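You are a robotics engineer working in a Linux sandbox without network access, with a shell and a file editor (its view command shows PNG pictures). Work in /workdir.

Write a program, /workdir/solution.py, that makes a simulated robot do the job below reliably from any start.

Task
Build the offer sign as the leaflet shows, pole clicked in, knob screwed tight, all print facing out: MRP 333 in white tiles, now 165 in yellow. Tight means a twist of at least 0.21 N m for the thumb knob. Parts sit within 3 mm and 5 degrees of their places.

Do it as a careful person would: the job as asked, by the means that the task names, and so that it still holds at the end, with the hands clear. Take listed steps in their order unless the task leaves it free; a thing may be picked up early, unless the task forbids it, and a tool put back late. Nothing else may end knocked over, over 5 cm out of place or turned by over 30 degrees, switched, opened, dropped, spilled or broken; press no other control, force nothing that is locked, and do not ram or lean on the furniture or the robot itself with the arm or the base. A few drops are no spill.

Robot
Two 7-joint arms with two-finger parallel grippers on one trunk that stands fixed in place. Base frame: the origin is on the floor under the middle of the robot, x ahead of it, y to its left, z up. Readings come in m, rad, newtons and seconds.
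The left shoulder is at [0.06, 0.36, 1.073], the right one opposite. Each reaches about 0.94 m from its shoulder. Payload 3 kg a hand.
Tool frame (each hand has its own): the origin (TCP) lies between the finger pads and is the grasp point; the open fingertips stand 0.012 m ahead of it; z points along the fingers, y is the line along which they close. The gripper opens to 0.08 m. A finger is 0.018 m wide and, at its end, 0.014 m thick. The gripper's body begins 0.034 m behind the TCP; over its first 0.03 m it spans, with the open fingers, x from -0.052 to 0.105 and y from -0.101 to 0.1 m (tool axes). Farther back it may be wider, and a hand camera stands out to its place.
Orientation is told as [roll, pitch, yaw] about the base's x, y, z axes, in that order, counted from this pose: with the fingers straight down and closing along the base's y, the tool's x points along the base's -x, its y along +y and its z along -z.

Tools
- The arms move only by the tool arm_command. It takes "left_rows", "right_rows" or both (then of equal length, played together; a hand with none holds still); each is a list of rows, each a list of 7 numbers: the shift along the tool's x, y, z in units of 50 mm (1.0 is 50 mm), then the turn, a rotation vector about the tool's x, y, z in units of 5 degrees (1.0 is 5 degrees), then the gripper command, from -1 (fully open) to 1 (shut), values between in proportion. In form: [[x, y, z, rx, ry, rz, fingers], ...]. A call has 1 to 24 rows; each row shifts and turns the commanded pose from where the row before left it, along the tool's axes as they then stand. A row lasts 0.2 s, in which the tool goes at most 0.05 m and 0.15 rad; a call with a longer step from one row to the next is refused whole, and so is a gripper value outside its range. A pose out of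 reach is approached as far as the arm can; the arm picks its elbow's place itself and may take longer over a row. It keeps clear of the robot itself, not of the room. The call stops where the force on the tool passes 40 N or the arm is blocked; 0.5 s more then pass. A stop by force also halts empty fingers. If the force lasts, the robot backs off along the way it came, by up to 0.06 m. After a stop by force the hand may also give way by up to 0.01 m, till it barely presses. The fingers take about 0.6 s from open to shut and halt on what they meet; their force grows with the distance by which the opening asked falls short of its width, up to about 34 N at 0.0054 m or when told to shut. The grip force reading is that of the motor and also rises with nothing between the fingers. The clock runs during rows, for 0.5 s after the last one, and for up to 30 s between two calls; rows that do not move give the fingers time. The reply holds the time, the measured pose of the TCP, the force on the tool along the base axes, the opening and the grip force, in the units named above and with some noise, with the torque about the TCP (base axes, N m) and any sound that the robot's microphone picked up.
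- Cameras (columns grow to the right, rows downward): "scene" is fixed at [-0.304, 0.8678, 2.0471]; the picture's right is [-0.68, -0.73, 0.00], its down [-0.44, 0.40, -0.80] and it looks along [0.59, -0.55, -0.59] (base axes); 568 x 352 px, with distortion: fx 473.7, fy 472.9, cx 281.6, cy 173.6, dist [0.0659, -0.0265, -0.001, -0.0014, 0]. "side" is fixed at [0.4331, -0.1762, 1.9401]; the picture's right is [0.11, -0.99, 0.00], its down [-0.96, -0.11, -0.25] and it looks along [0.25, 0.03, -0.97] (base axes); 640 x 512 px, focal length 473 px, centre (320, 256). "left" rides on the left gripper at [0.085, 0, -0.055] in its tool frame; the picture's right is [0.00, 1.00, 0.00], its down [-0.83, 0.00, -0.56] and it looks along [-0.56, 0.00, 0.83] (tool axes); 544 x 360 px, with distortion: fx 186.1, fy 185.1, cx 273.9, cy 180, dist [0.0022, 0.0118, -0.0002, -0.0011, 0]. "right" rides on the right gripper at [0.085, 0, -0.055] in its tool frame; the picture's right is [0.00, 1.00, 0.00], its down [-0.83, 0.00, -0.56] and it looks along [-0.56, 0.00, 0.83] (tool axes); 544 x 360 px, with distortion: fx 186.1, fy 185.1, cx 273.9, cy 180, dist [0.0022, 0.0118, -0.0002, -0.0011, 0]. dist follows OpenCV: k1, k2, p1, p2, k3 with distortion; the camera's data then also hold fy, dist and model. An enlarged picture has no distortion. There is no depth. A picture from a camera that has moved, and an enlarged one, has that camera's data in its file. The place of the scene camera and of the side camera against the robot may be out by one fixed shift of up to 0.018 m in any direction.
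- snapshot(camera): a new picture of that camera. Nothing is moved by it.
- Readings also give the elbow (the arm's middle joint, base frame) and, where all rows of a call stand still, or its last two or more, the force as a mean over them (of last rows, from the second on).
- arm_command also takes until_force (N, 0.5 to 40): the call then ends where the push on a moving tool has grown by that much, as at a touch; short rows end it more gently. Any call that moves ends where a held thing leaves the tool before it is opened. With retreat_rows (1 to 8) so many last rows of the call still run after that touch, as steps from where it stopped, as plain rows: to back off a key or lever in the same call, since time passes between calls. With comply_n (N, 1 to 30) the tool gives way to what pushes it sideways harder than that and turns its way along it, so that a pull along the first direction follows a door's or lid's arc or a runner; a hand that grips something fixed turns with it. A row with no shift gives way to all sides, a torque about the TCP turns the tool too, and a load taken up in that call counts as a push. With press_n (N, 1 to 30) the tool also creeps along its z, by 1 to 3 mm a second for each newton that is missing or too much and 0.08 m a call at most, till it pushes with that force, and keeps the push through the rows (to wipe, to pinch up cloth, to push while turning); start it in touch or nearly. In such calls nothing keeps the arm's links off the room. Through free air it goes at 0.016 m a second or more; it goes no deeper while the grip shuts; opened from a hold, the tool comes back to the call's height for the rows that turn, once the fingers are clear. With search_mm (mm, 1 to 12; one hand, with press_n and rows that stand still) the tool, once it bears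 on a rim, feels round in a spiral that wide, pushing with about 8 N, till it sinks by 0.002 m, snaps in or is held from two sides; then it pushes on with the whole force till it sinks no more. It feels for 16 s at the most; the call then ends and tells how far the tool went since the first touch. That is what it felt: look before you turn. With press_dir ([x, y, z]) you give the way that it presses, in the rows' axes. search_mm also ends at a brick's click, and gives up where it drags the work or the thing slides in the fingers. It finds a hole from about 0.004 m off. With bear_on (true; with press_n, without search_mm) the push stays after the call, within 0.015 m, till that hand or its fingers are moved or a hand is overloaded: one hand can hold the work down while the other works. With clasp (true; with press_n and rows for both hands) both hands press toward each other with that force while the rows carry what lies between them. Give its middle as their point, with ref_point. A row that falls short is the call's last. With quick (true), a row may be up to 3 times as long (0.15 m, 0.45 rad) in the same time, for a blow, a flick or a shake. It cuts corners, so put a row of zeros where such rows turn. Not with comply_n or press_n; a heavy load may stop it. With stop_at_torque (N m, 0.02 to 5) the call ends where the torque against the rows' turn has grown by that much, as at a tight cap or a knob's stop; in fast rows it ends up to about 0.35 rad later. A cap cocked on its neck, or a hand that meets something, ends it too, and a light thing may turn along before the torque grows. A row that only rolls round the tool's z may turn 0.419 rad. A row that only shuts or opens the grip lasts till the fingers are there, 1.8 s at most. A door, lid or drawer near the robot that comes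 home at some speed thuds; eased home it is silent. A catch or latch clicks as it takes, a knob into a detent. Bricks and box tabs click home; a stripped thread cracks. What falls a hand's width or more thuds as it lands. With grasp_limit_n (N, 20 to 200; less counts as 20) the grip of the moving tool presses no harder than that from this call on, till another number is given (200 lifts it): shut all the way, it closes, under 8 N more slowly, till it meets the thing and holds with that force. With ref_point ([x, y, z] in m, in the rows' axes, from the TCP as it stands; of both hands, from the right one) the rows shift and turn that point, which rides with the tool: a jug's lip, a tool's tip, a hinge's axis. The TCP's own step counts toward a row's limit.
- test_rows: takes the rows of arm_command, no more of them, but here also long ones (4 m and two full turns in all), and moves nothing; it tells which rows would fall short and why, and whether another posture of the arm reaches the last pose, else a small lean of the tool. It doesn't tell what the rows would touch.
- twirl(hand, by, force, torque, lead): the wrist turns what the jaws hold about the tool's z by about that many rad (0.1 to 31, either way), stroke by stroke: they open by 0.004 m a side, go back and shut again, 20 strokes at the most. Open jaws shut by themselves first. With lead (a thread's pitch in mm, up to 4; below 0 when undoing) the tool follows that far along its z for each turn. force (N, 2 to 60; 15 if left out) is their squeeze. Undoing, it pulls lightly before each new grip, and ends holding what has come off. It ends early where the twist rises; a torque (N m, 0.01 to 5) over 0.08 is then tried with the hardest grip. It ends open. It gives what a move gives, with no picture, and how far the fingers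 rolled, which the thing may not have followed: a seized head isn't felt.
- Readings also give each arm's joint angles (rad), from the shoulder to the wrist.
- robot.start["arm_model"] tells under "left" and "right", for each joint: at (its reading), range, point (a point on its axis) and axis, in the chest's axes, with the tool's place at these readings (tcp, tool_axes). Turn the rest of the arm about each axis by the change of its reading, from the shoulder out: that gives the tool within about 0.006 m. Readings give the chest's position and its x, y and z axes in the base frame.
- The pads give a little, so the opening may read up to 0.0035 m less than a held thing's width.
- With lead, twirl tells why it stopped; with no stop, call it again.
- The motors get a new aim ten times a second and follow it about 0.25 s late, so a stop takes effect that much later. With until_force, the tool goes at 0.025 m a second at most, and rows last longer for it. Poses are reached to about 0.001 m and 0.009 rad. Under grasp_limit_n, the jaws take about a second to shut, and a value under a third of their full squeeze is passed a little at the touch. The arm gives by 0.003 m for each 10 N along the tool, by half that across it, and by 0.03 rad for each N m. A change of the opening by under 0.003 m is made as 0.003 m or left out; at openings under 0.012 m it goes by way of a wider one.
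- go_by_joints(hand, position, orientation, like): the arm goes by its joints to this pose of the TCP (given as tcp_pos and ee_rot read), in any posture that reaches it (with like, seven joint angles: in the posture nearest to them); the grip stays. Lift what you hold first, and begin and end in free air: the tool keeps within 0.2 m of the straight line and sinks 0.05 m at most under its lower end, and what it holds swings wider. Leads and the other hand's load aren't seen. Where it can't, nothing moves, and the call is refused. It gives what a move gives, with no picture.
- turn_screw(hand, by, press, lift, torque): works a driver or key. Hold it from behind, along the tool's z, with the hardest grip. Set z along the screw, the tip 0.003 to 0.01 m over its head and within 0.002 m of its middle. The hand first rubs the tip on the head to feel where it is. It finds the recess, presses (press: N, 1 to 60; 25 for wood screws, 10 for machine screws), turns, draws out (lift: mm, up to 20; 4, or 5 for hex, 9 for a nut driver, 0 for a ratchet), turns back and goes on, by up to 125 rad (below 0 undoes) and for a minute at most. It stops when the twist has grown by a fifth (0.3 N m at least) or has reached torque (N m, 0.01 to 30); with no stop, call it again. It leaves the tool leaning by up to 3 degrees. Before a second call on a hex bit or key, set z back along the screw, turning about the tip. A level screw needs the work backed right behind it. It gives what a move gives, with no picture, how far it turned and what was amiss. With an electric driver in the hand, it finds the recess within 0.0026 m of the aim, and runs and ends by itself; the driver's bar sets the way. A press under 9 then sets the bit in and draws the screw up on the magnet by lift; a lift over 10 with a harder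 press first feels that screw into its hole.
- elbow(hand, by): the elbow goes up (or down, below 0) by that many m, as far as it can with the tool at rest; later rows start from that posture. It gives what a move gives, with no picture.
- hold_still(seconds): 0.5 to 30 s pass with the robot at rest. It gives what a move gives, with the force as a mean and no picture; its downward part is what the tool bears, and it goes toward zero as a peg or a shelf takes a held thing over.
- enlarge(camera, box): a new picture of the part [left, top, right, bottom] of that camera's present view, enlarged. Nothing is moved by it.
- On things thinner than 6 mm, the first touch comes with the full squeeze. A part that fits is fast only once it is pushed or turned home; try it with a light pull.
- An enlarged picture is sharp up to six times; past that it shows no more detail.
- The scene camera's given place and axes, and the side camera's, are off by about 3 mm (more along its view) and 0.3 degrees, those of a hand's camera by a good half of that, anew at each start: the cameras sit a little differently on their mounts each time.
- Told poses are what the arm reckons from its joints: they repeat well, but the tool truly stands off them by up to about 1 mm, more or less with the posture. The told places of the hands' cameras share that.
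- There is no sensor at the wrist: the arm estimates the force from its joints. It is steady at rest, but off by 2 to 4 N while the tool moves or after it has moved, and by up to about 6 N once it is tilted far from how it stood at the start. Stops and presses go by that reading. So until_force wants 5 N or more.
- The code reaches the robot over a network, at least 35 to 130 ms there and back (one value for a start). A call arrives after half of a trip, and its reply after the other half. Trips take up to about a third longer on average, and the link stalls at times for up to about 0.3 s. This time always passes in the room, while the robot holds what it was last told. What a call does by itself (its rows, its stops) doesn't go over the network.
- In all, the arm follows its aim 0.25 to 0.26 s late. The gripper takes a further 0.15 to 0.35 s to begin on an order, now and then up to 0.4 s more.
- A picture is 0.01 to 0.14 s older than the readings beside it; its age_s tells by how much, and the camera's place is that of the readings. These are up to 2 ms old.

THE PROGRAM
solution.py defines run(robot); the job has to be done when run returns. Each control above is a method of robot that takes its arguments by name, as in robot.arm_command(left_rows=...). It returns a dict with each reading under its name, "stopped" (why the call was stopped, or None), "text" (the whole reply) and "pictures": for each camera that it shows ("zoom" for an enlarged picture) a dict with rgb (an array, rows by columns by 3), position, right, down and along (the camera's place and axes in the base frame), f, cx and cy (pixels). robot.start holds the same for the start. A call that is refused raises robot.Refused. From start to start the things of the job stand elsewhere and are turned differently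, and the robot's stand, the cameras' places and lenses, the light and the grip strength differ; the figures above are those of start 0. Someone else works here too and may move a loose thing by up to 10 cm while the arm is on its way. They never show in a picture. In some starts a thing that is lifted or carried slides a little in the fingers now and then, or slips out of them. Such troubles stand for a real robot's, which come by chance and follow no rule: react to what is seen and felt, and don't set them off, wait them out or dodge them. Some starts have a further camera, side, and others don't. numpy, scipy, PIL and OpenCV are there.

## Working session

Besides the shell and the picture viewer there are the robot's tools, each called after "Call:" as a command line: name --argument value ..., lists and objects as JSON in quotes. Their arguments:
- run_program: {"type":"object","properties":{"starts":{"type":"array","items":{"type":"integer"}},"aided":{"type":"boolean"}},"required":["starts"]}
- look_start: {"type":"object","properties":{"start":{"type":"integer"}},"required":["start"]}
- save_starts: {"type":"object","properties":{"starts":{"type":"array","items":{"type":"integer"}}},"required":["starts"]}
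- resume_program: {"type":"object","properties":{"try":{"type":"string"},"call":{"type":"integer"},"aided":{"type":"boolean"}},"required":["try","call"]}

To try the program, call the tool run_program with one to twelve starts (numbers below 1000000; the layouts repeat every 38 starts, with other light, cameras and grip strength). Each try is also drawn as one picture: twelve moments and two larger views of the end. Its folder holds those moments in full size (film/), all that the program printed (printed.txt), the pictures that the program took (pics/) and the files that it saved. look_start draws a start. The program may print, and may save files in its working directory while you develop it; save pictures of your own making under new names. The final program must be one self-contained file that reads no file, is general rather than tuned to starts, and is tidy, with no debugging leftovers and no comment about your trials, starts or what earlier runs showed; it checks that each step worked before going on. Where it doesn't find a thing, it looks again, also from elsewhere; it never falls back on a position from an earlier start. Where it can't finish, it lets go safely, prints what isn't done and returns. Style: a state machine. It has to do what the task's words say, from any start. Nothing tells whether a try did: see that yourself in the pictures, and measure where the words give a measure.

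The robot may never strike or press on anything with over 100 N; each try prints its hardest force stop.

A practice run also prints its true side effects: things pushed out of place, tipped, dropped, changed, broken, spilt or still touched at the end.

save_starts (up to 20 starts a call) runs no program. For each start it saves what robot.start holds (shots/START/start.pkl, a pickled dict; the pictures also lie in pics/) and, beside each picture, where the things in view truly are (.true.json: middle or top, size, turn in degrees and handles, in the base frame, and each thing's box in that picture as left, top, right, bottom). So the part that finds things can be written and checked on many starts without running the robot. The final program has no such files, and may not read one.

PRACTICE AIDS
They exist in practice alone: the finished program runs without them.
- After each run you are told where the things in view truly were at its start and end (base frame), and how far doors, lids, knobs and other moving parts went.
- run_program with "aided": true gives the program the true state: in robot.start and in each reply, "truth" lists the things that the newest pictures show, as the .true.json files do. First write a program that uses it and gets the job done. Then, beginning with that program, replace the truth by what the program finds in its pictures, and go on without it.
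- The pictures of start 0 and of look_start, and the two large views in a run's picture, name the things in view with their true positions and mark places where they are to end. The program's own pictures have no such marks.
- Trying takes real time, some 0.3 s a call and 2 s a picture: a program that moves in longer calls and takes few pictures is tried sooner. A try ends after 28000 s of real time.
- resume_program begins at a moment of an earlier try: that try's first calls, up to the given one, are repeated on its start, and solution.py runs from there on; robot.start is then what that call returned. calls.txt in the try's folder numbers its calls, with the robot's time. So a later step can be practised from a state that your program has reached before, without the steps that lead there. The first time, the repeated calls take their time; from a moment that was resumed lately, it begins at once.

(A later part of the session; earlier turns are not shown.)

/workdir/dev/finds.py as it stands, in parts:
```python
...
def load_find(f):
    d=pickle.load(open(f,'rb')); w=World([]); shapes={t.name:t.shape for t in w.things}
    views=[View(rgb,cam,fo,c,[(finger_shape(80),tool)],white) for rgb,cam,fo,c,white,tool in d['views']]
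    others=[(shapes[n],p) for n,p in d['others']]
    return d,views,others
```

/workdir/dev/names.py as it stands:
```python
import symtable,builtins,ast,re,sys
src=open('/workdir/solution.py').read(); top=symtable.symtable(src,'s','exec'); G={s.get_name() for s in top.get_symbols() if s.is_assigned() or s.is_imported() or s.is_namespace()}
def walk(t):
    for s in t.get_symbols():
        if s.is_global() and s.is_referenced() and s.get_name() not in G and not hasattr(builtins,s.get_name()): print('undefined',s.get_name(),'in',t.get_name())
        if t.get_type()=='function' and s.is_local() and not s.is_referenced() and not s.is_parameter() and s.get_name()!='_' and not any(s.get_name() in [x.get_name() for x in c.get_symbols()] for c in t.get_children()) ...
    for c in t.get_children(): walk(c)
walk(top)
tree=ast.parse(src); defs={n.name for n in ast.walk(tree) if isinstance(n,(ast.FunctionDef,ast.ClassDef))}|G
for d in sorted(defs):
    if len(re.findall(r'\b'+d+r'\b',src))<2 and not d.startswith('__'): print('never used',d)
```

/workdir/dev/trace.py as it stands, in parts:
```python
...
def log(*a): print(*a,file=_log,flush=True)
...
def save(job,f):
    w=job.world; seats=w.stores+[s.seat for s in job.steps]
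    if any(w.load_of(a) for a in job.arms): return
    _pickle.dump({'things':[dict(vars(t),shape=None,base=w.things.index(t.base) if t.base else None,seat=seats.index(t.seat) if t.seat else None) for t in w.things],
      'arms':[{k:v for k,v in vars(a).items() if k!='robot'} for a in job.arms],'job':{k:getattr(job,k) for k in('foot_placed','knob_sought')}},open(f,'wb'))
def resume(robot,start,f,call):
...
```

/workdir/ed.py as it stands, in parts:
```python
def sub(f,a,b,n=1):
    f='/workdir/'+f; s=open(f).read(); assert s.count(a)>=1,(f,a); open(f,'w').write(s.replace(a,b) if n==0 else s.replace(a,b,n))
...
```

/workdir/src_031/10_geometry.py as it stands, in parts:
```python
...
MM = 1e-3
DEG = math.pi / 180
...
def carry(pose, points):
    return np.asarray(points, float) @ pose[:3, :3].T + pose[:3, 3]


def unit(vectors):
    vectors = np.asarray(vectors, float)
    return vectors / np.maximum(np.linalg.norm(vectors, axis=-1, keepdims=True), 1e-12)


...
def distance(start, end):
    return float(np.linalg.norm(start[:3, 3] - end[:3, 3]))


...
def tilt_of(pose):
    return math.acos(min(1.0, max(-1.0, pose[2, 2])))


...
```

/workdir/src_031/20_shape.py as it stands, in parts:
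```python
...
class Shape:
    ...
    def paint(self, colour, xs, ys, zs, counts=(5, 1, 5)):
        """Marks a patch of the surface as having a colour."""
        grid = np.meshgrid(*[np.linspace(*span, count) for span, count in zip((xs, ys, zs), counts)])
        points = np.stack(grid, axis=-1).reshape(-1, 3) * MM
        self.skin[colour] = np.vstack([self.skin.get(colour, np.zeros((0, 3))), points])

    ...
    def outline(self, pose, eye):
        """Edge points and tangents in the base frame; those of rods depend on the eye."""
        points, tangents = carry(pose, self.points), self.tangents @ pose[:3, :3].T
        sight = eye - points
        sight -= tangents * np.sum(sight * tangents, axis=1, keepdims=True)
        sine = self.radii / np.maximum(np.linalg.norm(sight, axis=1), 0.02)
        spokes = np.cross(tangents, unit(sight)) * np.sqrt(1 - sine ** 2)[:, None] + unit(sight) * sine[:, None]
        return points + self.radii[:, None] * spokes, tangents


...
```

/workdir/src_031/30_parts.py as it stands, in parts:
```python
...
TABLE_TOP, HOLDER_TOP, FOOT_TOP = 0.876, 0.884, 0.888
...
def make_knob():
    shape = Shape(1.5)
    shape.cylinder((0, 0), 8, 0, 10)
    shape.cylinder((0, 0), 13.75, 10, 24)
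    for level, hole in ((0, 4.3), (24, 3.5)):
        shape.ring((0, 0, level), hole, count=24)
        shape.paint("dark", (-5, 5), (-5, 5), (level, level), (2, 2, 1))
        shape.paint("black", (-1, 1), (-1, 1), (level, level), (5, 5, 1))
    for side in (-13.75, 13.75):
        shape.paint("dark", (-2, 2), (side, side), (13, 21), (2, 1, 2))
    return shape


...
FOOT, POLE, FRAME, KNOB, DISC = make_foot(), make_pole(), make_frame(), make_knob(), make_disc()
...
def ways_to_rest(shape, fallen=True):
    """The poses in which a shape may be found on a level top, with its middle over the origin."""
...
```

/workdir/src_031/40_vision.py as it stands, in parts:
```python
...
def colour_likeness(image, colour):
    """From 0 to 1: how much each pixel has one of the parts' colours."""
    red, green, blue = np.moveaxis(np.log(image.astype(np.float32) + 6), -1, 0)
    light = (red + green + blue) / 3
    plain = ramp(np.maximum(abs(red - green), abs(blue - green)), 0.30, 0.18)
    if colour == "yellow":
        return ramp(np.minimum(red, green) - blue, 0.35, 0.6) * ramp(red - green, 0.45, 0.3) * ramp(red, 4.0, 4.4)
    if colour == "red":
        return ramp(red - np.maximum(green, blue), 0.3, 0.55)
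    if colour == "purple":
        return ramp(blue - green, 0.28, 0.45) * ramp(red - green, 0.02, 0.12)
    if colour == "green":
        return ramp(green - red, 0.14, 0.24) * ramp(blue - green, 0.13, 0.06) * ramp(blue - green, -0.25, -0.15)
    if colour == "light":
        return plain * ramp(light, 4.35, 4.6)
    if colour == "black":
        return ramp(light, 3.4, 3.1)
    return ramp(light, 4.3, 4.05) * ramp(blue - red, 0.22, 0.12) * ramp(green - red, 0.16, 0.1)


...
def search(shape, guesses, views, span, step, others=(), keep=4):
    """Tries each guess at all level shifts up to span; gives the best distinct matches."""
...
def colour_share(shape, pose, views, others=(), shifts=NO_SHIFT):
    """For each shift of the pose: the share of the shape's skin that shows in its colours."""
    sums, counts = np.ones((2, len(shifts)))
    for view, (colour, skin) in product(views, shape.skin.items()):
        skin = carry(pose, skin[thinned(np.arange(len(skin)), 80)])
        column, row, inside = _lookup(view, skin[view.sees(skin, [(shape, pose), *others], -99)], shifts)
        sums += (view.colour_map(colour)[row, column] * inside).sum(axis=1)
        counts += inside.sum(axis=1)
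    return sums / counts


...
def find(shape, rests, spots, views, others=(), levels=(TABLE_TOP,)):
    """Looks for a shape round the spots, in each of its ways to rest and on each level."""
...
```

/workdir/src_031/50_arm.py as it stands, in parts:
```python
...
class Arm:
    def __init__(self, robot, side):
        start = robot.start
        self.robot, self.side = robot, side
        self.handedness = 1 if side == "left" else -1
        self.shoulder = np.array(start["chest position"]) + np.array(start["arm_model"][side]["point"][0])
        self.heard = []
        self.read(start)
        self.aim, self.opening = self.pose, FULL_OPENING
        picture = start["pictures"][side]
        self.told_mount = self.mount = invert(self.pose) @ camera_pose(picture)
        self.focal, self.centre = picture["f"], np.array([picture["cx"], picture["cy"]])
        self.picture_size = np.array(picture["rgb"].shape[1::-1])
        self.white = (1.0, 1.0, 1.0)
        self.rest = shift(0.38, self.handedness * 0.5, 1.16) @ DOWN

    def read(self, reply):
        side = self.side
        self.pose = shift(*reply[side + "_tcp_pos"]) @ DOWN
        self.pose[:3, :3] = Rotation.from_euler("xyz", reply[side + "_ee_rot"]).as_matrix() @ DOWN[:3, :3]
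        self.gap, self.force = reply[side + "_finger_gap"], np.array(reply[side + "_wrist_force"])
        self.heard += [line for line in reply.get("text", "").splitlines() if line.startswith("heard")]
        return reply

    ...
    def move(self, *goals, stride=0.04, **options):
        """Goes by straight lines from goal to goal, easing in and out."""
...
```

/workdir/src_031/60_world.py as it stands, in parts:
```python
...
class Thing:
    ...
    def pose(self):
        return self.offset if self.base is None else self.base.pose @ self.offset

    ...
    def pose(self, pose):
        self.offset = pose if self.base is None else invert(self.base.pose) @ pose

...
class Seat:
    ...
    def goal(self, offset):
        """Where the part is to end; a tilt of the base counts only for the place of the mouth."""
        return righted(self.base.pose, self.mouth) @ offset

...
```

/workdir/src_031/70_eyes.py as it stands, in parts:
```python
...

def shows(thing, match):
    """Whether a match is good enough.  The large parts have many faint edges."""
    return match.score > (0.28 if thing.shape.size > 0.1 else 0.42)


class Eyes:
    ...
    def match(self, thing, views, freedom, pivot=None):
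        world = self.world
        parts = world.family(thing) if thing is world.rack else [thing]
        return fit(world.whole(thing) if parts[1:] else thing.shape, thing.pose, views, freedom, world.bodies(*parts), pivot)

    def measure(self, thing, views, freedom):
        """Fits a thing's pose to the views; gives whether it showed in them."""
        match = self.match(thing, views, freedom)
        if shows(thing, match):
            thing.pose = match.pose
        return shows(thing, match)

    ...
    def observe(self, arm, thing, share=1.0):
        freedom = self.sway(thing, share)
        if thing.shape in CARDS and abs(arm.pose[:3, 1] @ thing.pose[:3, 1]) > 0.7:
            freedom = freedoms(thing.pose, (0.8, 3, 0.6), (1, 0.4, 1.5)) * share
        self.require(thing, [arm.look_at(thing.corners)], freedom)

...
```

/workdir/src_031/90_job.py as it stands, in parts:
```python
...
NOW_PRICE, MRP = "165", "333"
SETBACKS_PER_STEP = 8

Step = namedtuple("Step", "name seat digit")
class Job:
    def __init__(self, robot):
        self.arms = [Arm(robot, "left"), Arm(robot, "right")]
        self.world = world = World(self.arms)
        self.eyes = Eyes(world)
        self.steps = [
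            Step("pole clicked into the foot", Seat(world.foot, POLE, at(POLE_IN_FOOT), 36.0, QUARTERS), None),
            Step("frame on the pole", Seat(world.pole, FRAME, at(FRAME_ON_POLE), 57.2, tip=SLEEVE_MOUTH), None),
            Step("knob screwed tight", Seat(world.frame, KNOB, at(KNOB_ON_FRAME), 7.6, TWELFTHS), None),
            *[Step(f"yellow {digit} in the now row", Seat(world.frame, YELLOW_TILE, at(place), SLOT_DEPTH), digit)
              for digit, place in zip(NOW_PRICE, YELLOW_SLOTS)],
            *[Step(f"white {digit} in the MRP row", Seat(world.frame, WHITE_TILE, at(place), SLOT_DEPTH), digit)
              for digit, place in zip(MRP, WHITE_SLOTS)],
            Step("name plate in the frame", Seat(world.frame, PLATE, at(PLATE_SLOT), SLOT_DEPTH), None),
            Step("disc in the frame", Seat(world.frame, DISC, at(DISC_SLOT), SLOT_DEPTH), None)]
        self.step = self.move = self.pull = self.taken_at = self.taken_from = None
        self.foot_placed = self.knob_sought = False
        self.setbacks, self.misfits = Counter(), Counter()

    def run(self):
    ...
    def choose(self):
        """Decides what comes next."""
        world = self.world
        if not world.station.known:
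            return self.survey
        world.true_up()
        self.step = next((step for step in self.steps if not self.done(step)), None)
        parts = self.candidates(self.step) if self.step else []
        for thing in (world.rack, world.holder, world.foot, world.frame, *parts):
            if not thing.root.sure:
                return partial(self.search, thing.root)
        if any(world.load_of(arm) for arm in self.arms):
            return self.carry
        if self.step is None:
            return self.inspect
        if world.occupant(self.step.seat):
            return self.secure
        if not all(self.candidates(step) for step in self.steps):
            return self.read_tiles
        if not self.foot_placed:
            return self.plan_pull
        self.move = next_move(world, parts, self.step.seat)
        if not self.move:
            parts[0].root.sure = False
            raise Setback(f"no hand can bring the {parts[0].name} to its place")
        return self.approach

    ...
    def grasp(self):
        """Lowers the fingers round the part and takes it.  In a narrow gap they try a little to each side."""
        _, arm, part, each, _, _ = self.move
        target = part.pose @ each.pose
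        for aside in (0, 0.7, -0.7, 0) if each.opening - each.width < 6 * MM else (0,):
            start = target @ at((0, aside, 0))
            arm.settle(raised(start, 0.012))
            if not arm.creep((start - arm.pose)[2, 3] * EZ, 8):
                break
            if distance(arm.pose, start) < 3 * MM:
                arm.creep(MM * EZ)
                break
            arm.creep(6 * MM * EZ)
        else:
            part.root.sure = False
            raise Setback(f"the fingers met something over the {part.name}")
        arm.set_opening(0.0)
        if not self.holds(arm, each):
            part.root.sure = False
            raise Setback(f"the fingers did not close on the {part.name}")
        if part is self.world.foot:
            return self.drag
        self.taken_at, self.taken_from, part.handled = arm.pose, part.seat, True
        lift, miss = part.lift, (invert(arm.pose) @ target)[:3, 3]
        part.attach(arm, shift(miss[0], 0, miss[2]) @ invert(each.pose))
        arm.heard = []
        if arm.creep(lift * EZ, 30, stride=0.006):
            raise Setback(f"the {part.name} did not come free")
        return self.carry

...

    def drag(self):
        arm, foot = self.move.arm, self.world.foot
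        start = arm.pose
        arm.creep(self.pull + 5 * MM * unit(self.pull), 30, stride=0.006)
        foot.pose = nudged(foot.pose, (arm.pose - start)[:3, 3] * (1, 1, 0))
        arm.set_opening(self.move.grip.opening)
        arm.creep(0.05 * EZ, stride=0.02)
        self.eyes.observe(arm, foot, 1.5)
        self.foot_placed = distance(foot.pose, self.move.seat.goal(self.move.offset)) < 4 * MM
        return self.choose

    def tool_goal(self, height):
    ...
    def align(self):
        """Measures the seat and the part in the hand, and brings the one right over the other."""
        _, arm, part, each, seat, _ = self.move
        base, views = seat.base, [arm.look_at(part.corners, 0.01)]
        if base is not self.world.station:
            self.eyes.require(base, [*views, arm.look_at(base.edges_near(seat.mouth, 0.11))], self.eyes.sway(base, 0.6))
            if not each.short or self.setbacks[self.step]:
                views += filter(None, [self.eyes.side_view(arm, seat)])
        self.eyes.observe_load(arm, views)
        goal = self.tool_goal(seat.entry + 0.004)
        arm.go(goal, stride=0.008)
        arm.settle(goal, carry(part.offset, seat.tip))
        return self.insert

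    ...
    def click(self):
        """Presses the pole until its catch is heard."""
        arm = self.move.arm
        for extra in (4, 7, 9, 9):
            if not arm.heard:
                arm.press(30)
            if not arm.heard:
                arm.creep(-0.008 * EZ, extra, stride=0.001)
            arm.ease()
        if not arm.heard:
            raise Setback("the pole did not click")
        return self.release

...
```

View /workdir/v/m.png

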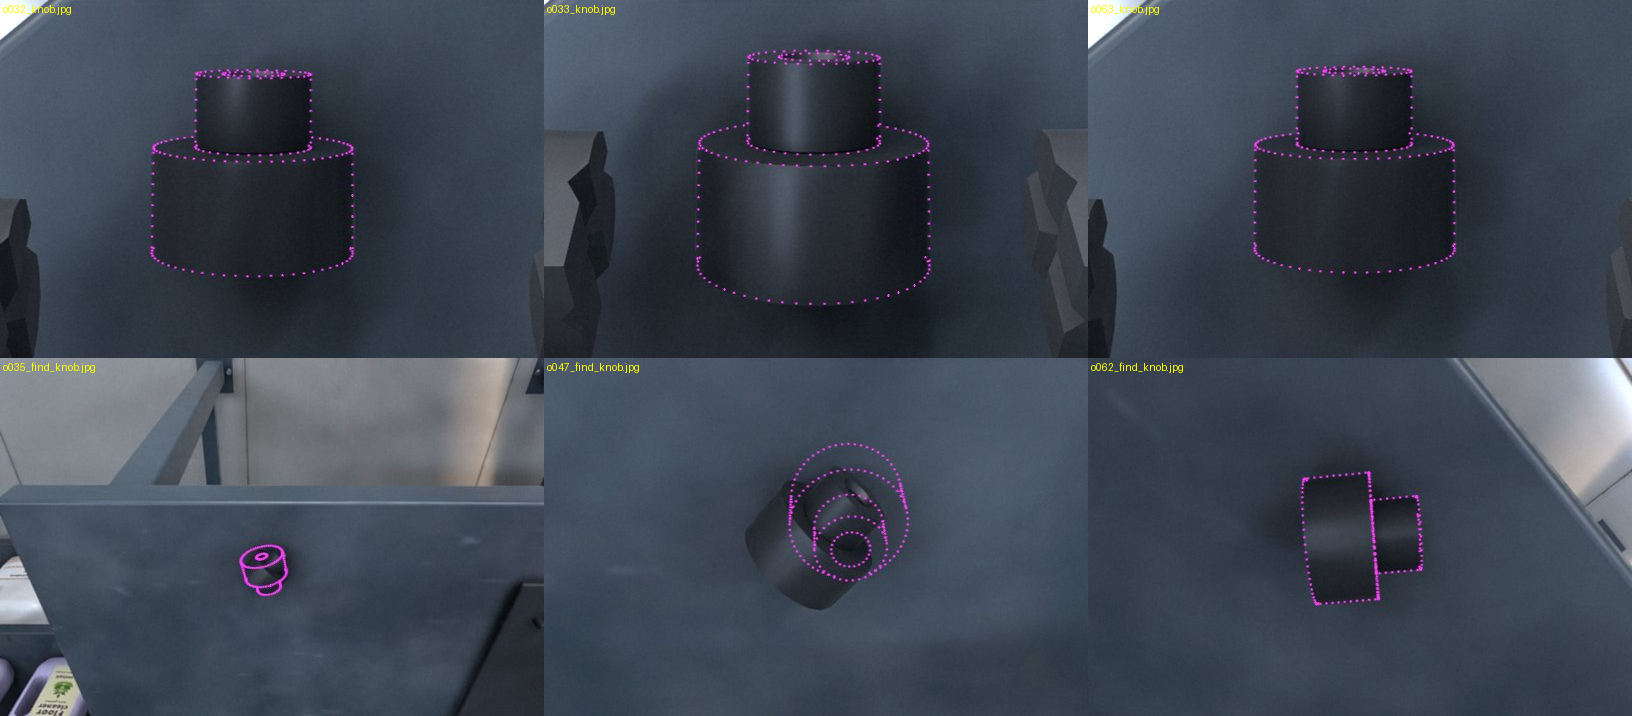

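```bash
cd /workdir && cat dev/finds.py; cat dev/core.py | head -30; ls runs/*/find*.pkl | wc -l; nproc
```

```text
exec(open('/workdir/dev/core.py').read())
def load_find(f):
    d=pickle.load(open(f,'rb')); w=World([]); shapes={t.name:t.shape for t in w.things}
    views=[View(rgb,cam,fo,c,[(finger_shape(80),tool)],white) for rgb,cam,fo,c,white,tool in d['views']]
    others=[(shapes[n],p) for n,p in d['others']]
    return d,views,others
# loads the src modules into one namespace for offline work
import glob,json,pickle,os
from PIL import Image,ImageDraw
for _f in sorted(glob.glob('/workdir/src/*.py')):
    exec(compile(open(_f).read(),_f,'exec'),globals())
np.set_printoptions(precision=2,suppress=True,linewidth=160)
def cam_of(c):
    T=np.eye(4); T[:3,:3]=Rotation.from_matrix(np.array([c['right'],c['down'],c['along']]).T).as_matrix(); T[:3,3]=c['position']; return T
def loadv(path,C=np.eye(4),**kw):
    path=path.replace('.png','');c=json.load(open(path+'.json'))
    return View(np.array(Image.open(path+'.png').convert('RGB')),cam_of(c)@C,c['f'],(c['cx'],c['cy']),**kw)
def overlay(view,items,k=2,gain=1.0):
    im=cv2.resize(np.clip(view.rgb*float(gain),0,255).astype(np.uint8),None,fx=k,fy=k,interpolation=cv2.INTER_CUBIC)
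    for shape,pose in items:
        p,t=shape.outline(pose,view.eye); s=view.sees(p,items)
        for u in view.project(p[s])[0]:
            cv2.circle(im,tuple(int(round(((x+0.5)*k-0.5)*16)) for x in u),int(8*k),(255,60,255),-1,cv2.LINE_AA,4)
    return im
def tool_of(r,h):
    T=np.eye(4); T[:3,:3]=Rotation.from_euler('xyz',r[h+'_ee_rot']).as_matrix()@np.diag([-1.,1,-1]); T[:3,3]=r[h+'_tcp_pos']; return T
def mount_of(start,h):
    d=pickle.load(open(f'/workdir/shots/{start}/start.pkl','rb'))
    return invert(tool_of(d,h))@cam_of(d['pictures'][h])
def rectify(view,pose,axis,level,us,vs,k=8,gain=1.0,grid=10):
    """picture of the plane coordinate[axis]=level of the pose; us,vs ranges in mm; second axis points up"""
    U,V=np.meshgrid(np.arange(us[0],us[1],1/k),np.arange(vs[1],vs[0],-1/k))
    p=np.insert(np.stack([U,V],-1),axis,level,axis=2)*MM
    px=view.project(carry(pose,p))[0].astype(np.float32)
    im=cv2.remap(np.clip(view.rgb*float(gain),0,255).astype(np.uint8),px,None,cv2.INTER_CUBIC)
    if grid:
210
2
```

```bash
cd /workdir && cat > /tmp/e.py <<'EOF'
from ed import *
sub('src/20_shape.py',"sine = self.radii / np.maximum(np.linalg.norm(sight, axis=1), 0.02)","sine = self.radii / np.maximum(np.linalg.norm(sight, axis=1), 0.04)")
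sub('src/30_parts.py','''        shape.paint("black", (-1, 1)''','''        shape.paint("hole", (-1, 1)''')
sub('src/40_vision.py','''if colour == "black":''','''if colour == "hole":''')
sub('src/40_vision.py','''    for view, (colour, skin) in product(views, shape.skin.items()):
''','''    for view, (colour, skin) in product(views, shape.skin.items()):
        if colour == "hole" and abs(unit(view.eye - pose[:3, 3]) @ pose[:3, 2]) < 0.6:
            continue
''')
EOF
python3 /tmp/e.py
cat > dev/refind.py <<'EOF'
import sys,time
exec(open('/workdir/dev/finds.py').read())
for f in sys.argv[1:]:
    d,views,others=load_find(f)
    if d['name']!='knob': continue
    t=[t for t in d['truth'] if 'knob' in t['name']]
    m=find(KNOB,ways_to_rest(KNOB,True),[s[:2] for s in d['spots']],views,others,(TABLE_TOP,HOLDER_TOP,FOOT_TOP))
    e=np.linalg.norm(carry(m.pose,KNOB.middle)-t[0]['centre'])/MM if t and m.pose is not None else -1
    print(f[-22:],len(d['spots']),'%.2f err %.0f'%(m.score,e),'' if m.pose is None else 'tilt %.0f'%(tilt_of(m.pose)/DEG),flush=True)
EOF
ls runs/031_start14/find*.pkl | xargs -P2 -n15 python3 dev/refind.py | sort
```

```text
031_start14/find01.pkl 9 0.54 err 1 tilt 180
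031_start14/find02.pkl 1 0.70 err 1 tilt 180
031_start14/find03.pkl 9 0.51 err 1 tilt 90
031_start14/find04.pkl 1 0.71 err 1 tilt 90
031_start14/find05.pkl 9 0.28 err 3 tilt 90
031_start14/find06.pkl 1 0.66 err 0 tilt 90
031_start14/find07.pkl 9 0.51 err 1 tilt 90
031_start14/find08.pkl 1 0.35 err 169 tilt 90
031_start14/find09.pkl 9 0.51 err 1 tilt 90
031_start14/find10.pkl 1 0.35 err 80 tilt 90
031_start14/find11.pkl 9 0.27 err 3 tilt 90
031_start14/find12.pkl 9 0.35 err 96 tilt 90
031_start14/find13.pkl 1 0.27 err 91 tilt 90
031_start14/find14.pkl 9 0.61 err 1 tilt 90
031_start14/find15.pkl 1 0.69 err 1 tilt 90
031_start14/find16.pkl 9 0.00 err -1 
031_start14/find17.pkl 9 0.33 err 231 tilt 90
031_start14/find18.pkl 1 0.29 err 292 tilt 90
031_start14/find19.pkl 9 0.23 err 323 tilt 90
031_start14/find20.pkl 1 0.33 err 434 tilt 90
031_start14/find21.pkl 9 0.27 err 3 tilt 90
031_start14/find22.pkl 1 0.67 err 1 tilt 90
031_start14/find23.pkl 9 0.36 err 226 tilt 90
031_start14/find24.pkl 1 0.45 err 192 tilt 90
031_start14/find25.pkl 9 0.22 err 355 tilt 90
031_start14/find26.pkl 9 0.30 err 233 tilt 90
031_start14/find27.pkl 1 0.38 err 215 tilt 90
031_start14/find28.pkl 9 0.31 err 429 tilt 90
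031_start14/find29.pkl 1 0.33 err 430 tilt 90
031_start14/find30.pkl 9 0.28 err 8 tilt 90
031_start14/find31.pkl 1 0.72 err 2 tilt 90
```

```bash
cd /workdir && cat > dev/scores.py <<'EOF'
import sys,re,collections,numpy as np
S=collections.defaultdict(list)
for f in sys.argv[1:]:
    for l in open(f+'/log.txt'):
        m=re.search(r'look_for ([a-z ]+) True ([\d.]+)',l)
        if m: S['confirm '+m[1]].append(float(m[2]))
        m=re.search(r' fit ([a-z ]+) ([\d.]+) moved',l)
        if m: S['fit '+m[1]].append(float(m[2]))
        m=re.search(r' held ([a-z ]+) (\d) ([\d.]+)/([\d.]+)',l)
        if m: S['held '+m[1]+m[2]].append(max(float(m[3]),float(m[4])))
        m=re.search(r' side ([\d.]+)',l)
        if m: S['side'].append(float(m[1]))
for k in sorted(S): v=sorted(S[k]); print(k,len(v),v[:5],'med',np.median(v))
EOF
python3 dev/scores.py runs/027_* runs/031_*
```

```text
confirm foot 12 [0.54, 0.55, 0.59, 0.59, 0.6] med 0.605
confirm frame 13 [0.55, 0.57, 0.59, 0.61, 0.63] med 0.63
confirm knob 12 [0.56, 0.56, 0.61, 0.62, 0.67] med 0.6950000000000001
confirm parts holder 12 [0.42, 0.42, 0.47, 0.47, 0.49] med 0.495
confirm tile rack 12 [0.56, 0.59, 0.6, 0.61, 0.62] med 0.63
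fit disc 24 [0.42, 0.43, 0.44, 0.45, 0.46] med 0.655
fit foot 36 [0.34, 0.34, 0.39, 0.5, 0.52] med 0.58
fit frame 141 [0.06, 0.08, 0.09, 0.34, 0.35] med 0.55
fit knob 29 [0.09, 0.39, 0.42, 0.44, 0.44] med 0.71
fit name plate 24 [0.58, 0.58, 0.62, 0.62, 0.64] med 0.79
fit pole 30 [0.51, 0.55, 0.6, 0.61, 0.62] med 0.69
fit tile rack 7 [0.48, 0.48, 0.49, 0.51, 0.52] med 0.51
fit white tile 106 [0.42, 0.68, 0.7, 0.7, 0.71] med 0.855
fit yellow tile 112 [0.56, 0.58, 0.59, 0.62, 0.63] med 0.86
held disc2 6 [0.43, 0.47, 0.67, 0.68, 0.71] med 0.675
held frame1 4 [0.47, 0.49, 0.56, 0.61] med 0.525
held frame2 2 [0.44, 0.51] med 0.475
held knob1 1 [0.75] med 0.75
held knob2 6 [0.49, 0.5, 0.51, 0.64, 0.67] med 0.575
held name plate2 6 [0.54, 0.54, 0.58, 0.58, 0.62] med 0.58
held pole2 6 [0.57, 0.66, 0.67, 0.69, 0.7] med 0.6799999999999999
held white tile1 18 [0.74, 0.76, 0.78, 0.79, 0.8] med 0.81
held white tile2 2 [0.59, 0.64] med 0.615
held yellow tile1 18 [0.84, 0.84, 0.84, 0.84, 0.84] med 0.86
held yellow tile2 5 [0.61, 0.68, 0.7, 0.72, 0.73] med 0.7
side 33 [0.33, 0.33, 0.36, 0.4, 0.41] med 0.57
```

```bash
cd /workdir && cat > /tmp/e.py <<'EOF'
from ed import *
sub('src/70_eyes.py','''def shows(thing, match):
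    """Whether a match is good enough.  The large parts have many faint edges."""
    return match.score > (0.28 if thing.shape.size > 0.1 else 0.42)
''','''def shows(thing, match, expected=True):
    """Whether a match is good enough.  The large parts have many faint edges."""
    if thing.shape.size > 0.1:
        return match.score > (0.28 if expected else 0.36)
    return match.score > (0.33 if expected else 0.5)
''')
sub('src/70_eyes.py','''        if shows(thing, match):
            thing.pose, thing.sure = match.pose, True''','''        if shows(thing, match, expected=False):
            thing.pose, thing.sure = match.pose, True''')
sub('src/90_job.py','''        self.eyes.observe(arm, foot, 1.5)
        self.foot_placed = distance(foot.pose, self.move.seat.goal(self.move.offset)) < 4 * MM
        return self.choose
''','''        foot.sure = False
        return self.choose
''')
sub('src/90_job.py','''    def drag(self):
        arm, foot = self.move.arm, self.world.foot
        start = arm.pose
''','''    def drag(self):
        """Draws the foot over the table.  It lags behind the fingers, so it is looked for anew."""
        arm, foot = self.move.arm, self.world.foot
        start, self.drags = arm.pose, self.drags + 1
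''')
sub('src/90_job.py','''        if not self.foot_placed:
            return self.plan_pull''','''        if not self.foot_placed and self.drags < MOST_DRAGS:
            return self.plan_pull''')
sub('src/90_job.py','''SETBACKS_PER_STEP = 8
''','''SETBACKS_PER_STEP, MOST_DRAGS = 8, 4
''')
sub('src/90_job.py','''        self.setbacks, self.misfits = Counter(), Counter()
''','''        self.setbacks, self.misfits, self.drags = Counter(), Counter(), 0
''')
sub('src/90_job.py','''            if not each.short or self.setbacks[self.step]:
''','''            if part.shape is not FRAME and (not each.short or self.setbacks[self.step]):
''')
sub('src/50_arm.py','''        self.heard += [line for line in reply.get("text", "").splitlines() if line.startswith("heard")]
''','''        self.heard_snap |= any(line.startswith("heard") and ("snap" in line or "click" in line)
                               for line in reply.get("text", "").splitlines())
''')
sub('src/50_arm.py','''        self.heard = []
''','''        self.heard_snap = False
''')
s=open('src/90_job.py').read().replace('arm.heard = []','arm.heard_snap = False').replace('not arm.heard:','not arm.heard_snap:'); open('src/90_job.py','w').write(s)
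sub('dev/trace.py',"for k in('foot_placed','knob_sought')","for k in('foot_placed','knob_sought','drags')")
EOF
python3 /tmp/e.py && python3 build.py dev/trace.py && python3 dev/names.py | grep -v unused; grep -n "heard" src/*.py; grep -h -o "heard: [a-z, ]*" runs/*/log.txt runs/*/printed.txt 2>/dev/null | sort | uniq -c
```

```text
2246 lines
never used resume
src/50_arm.py:40:        self.heard_snap = False
src/50_arm.py:55:        self.heard_snap |= any(line.startswith("heard") and ("snap" in line or "click" in line)
src/90_job.py:198:        arm.heard_snap = False
src/90_job.py:263:        """Presses the pole until its catch is heard."""
src/90_job.py:266:            if not arm.heard_snap:
src/90_job.py:268:            if not arm.heard_snap:
src/90_job.py:271:        if not arm.heard_snap:
     23 heard: snap
      2 heard: snap 
```

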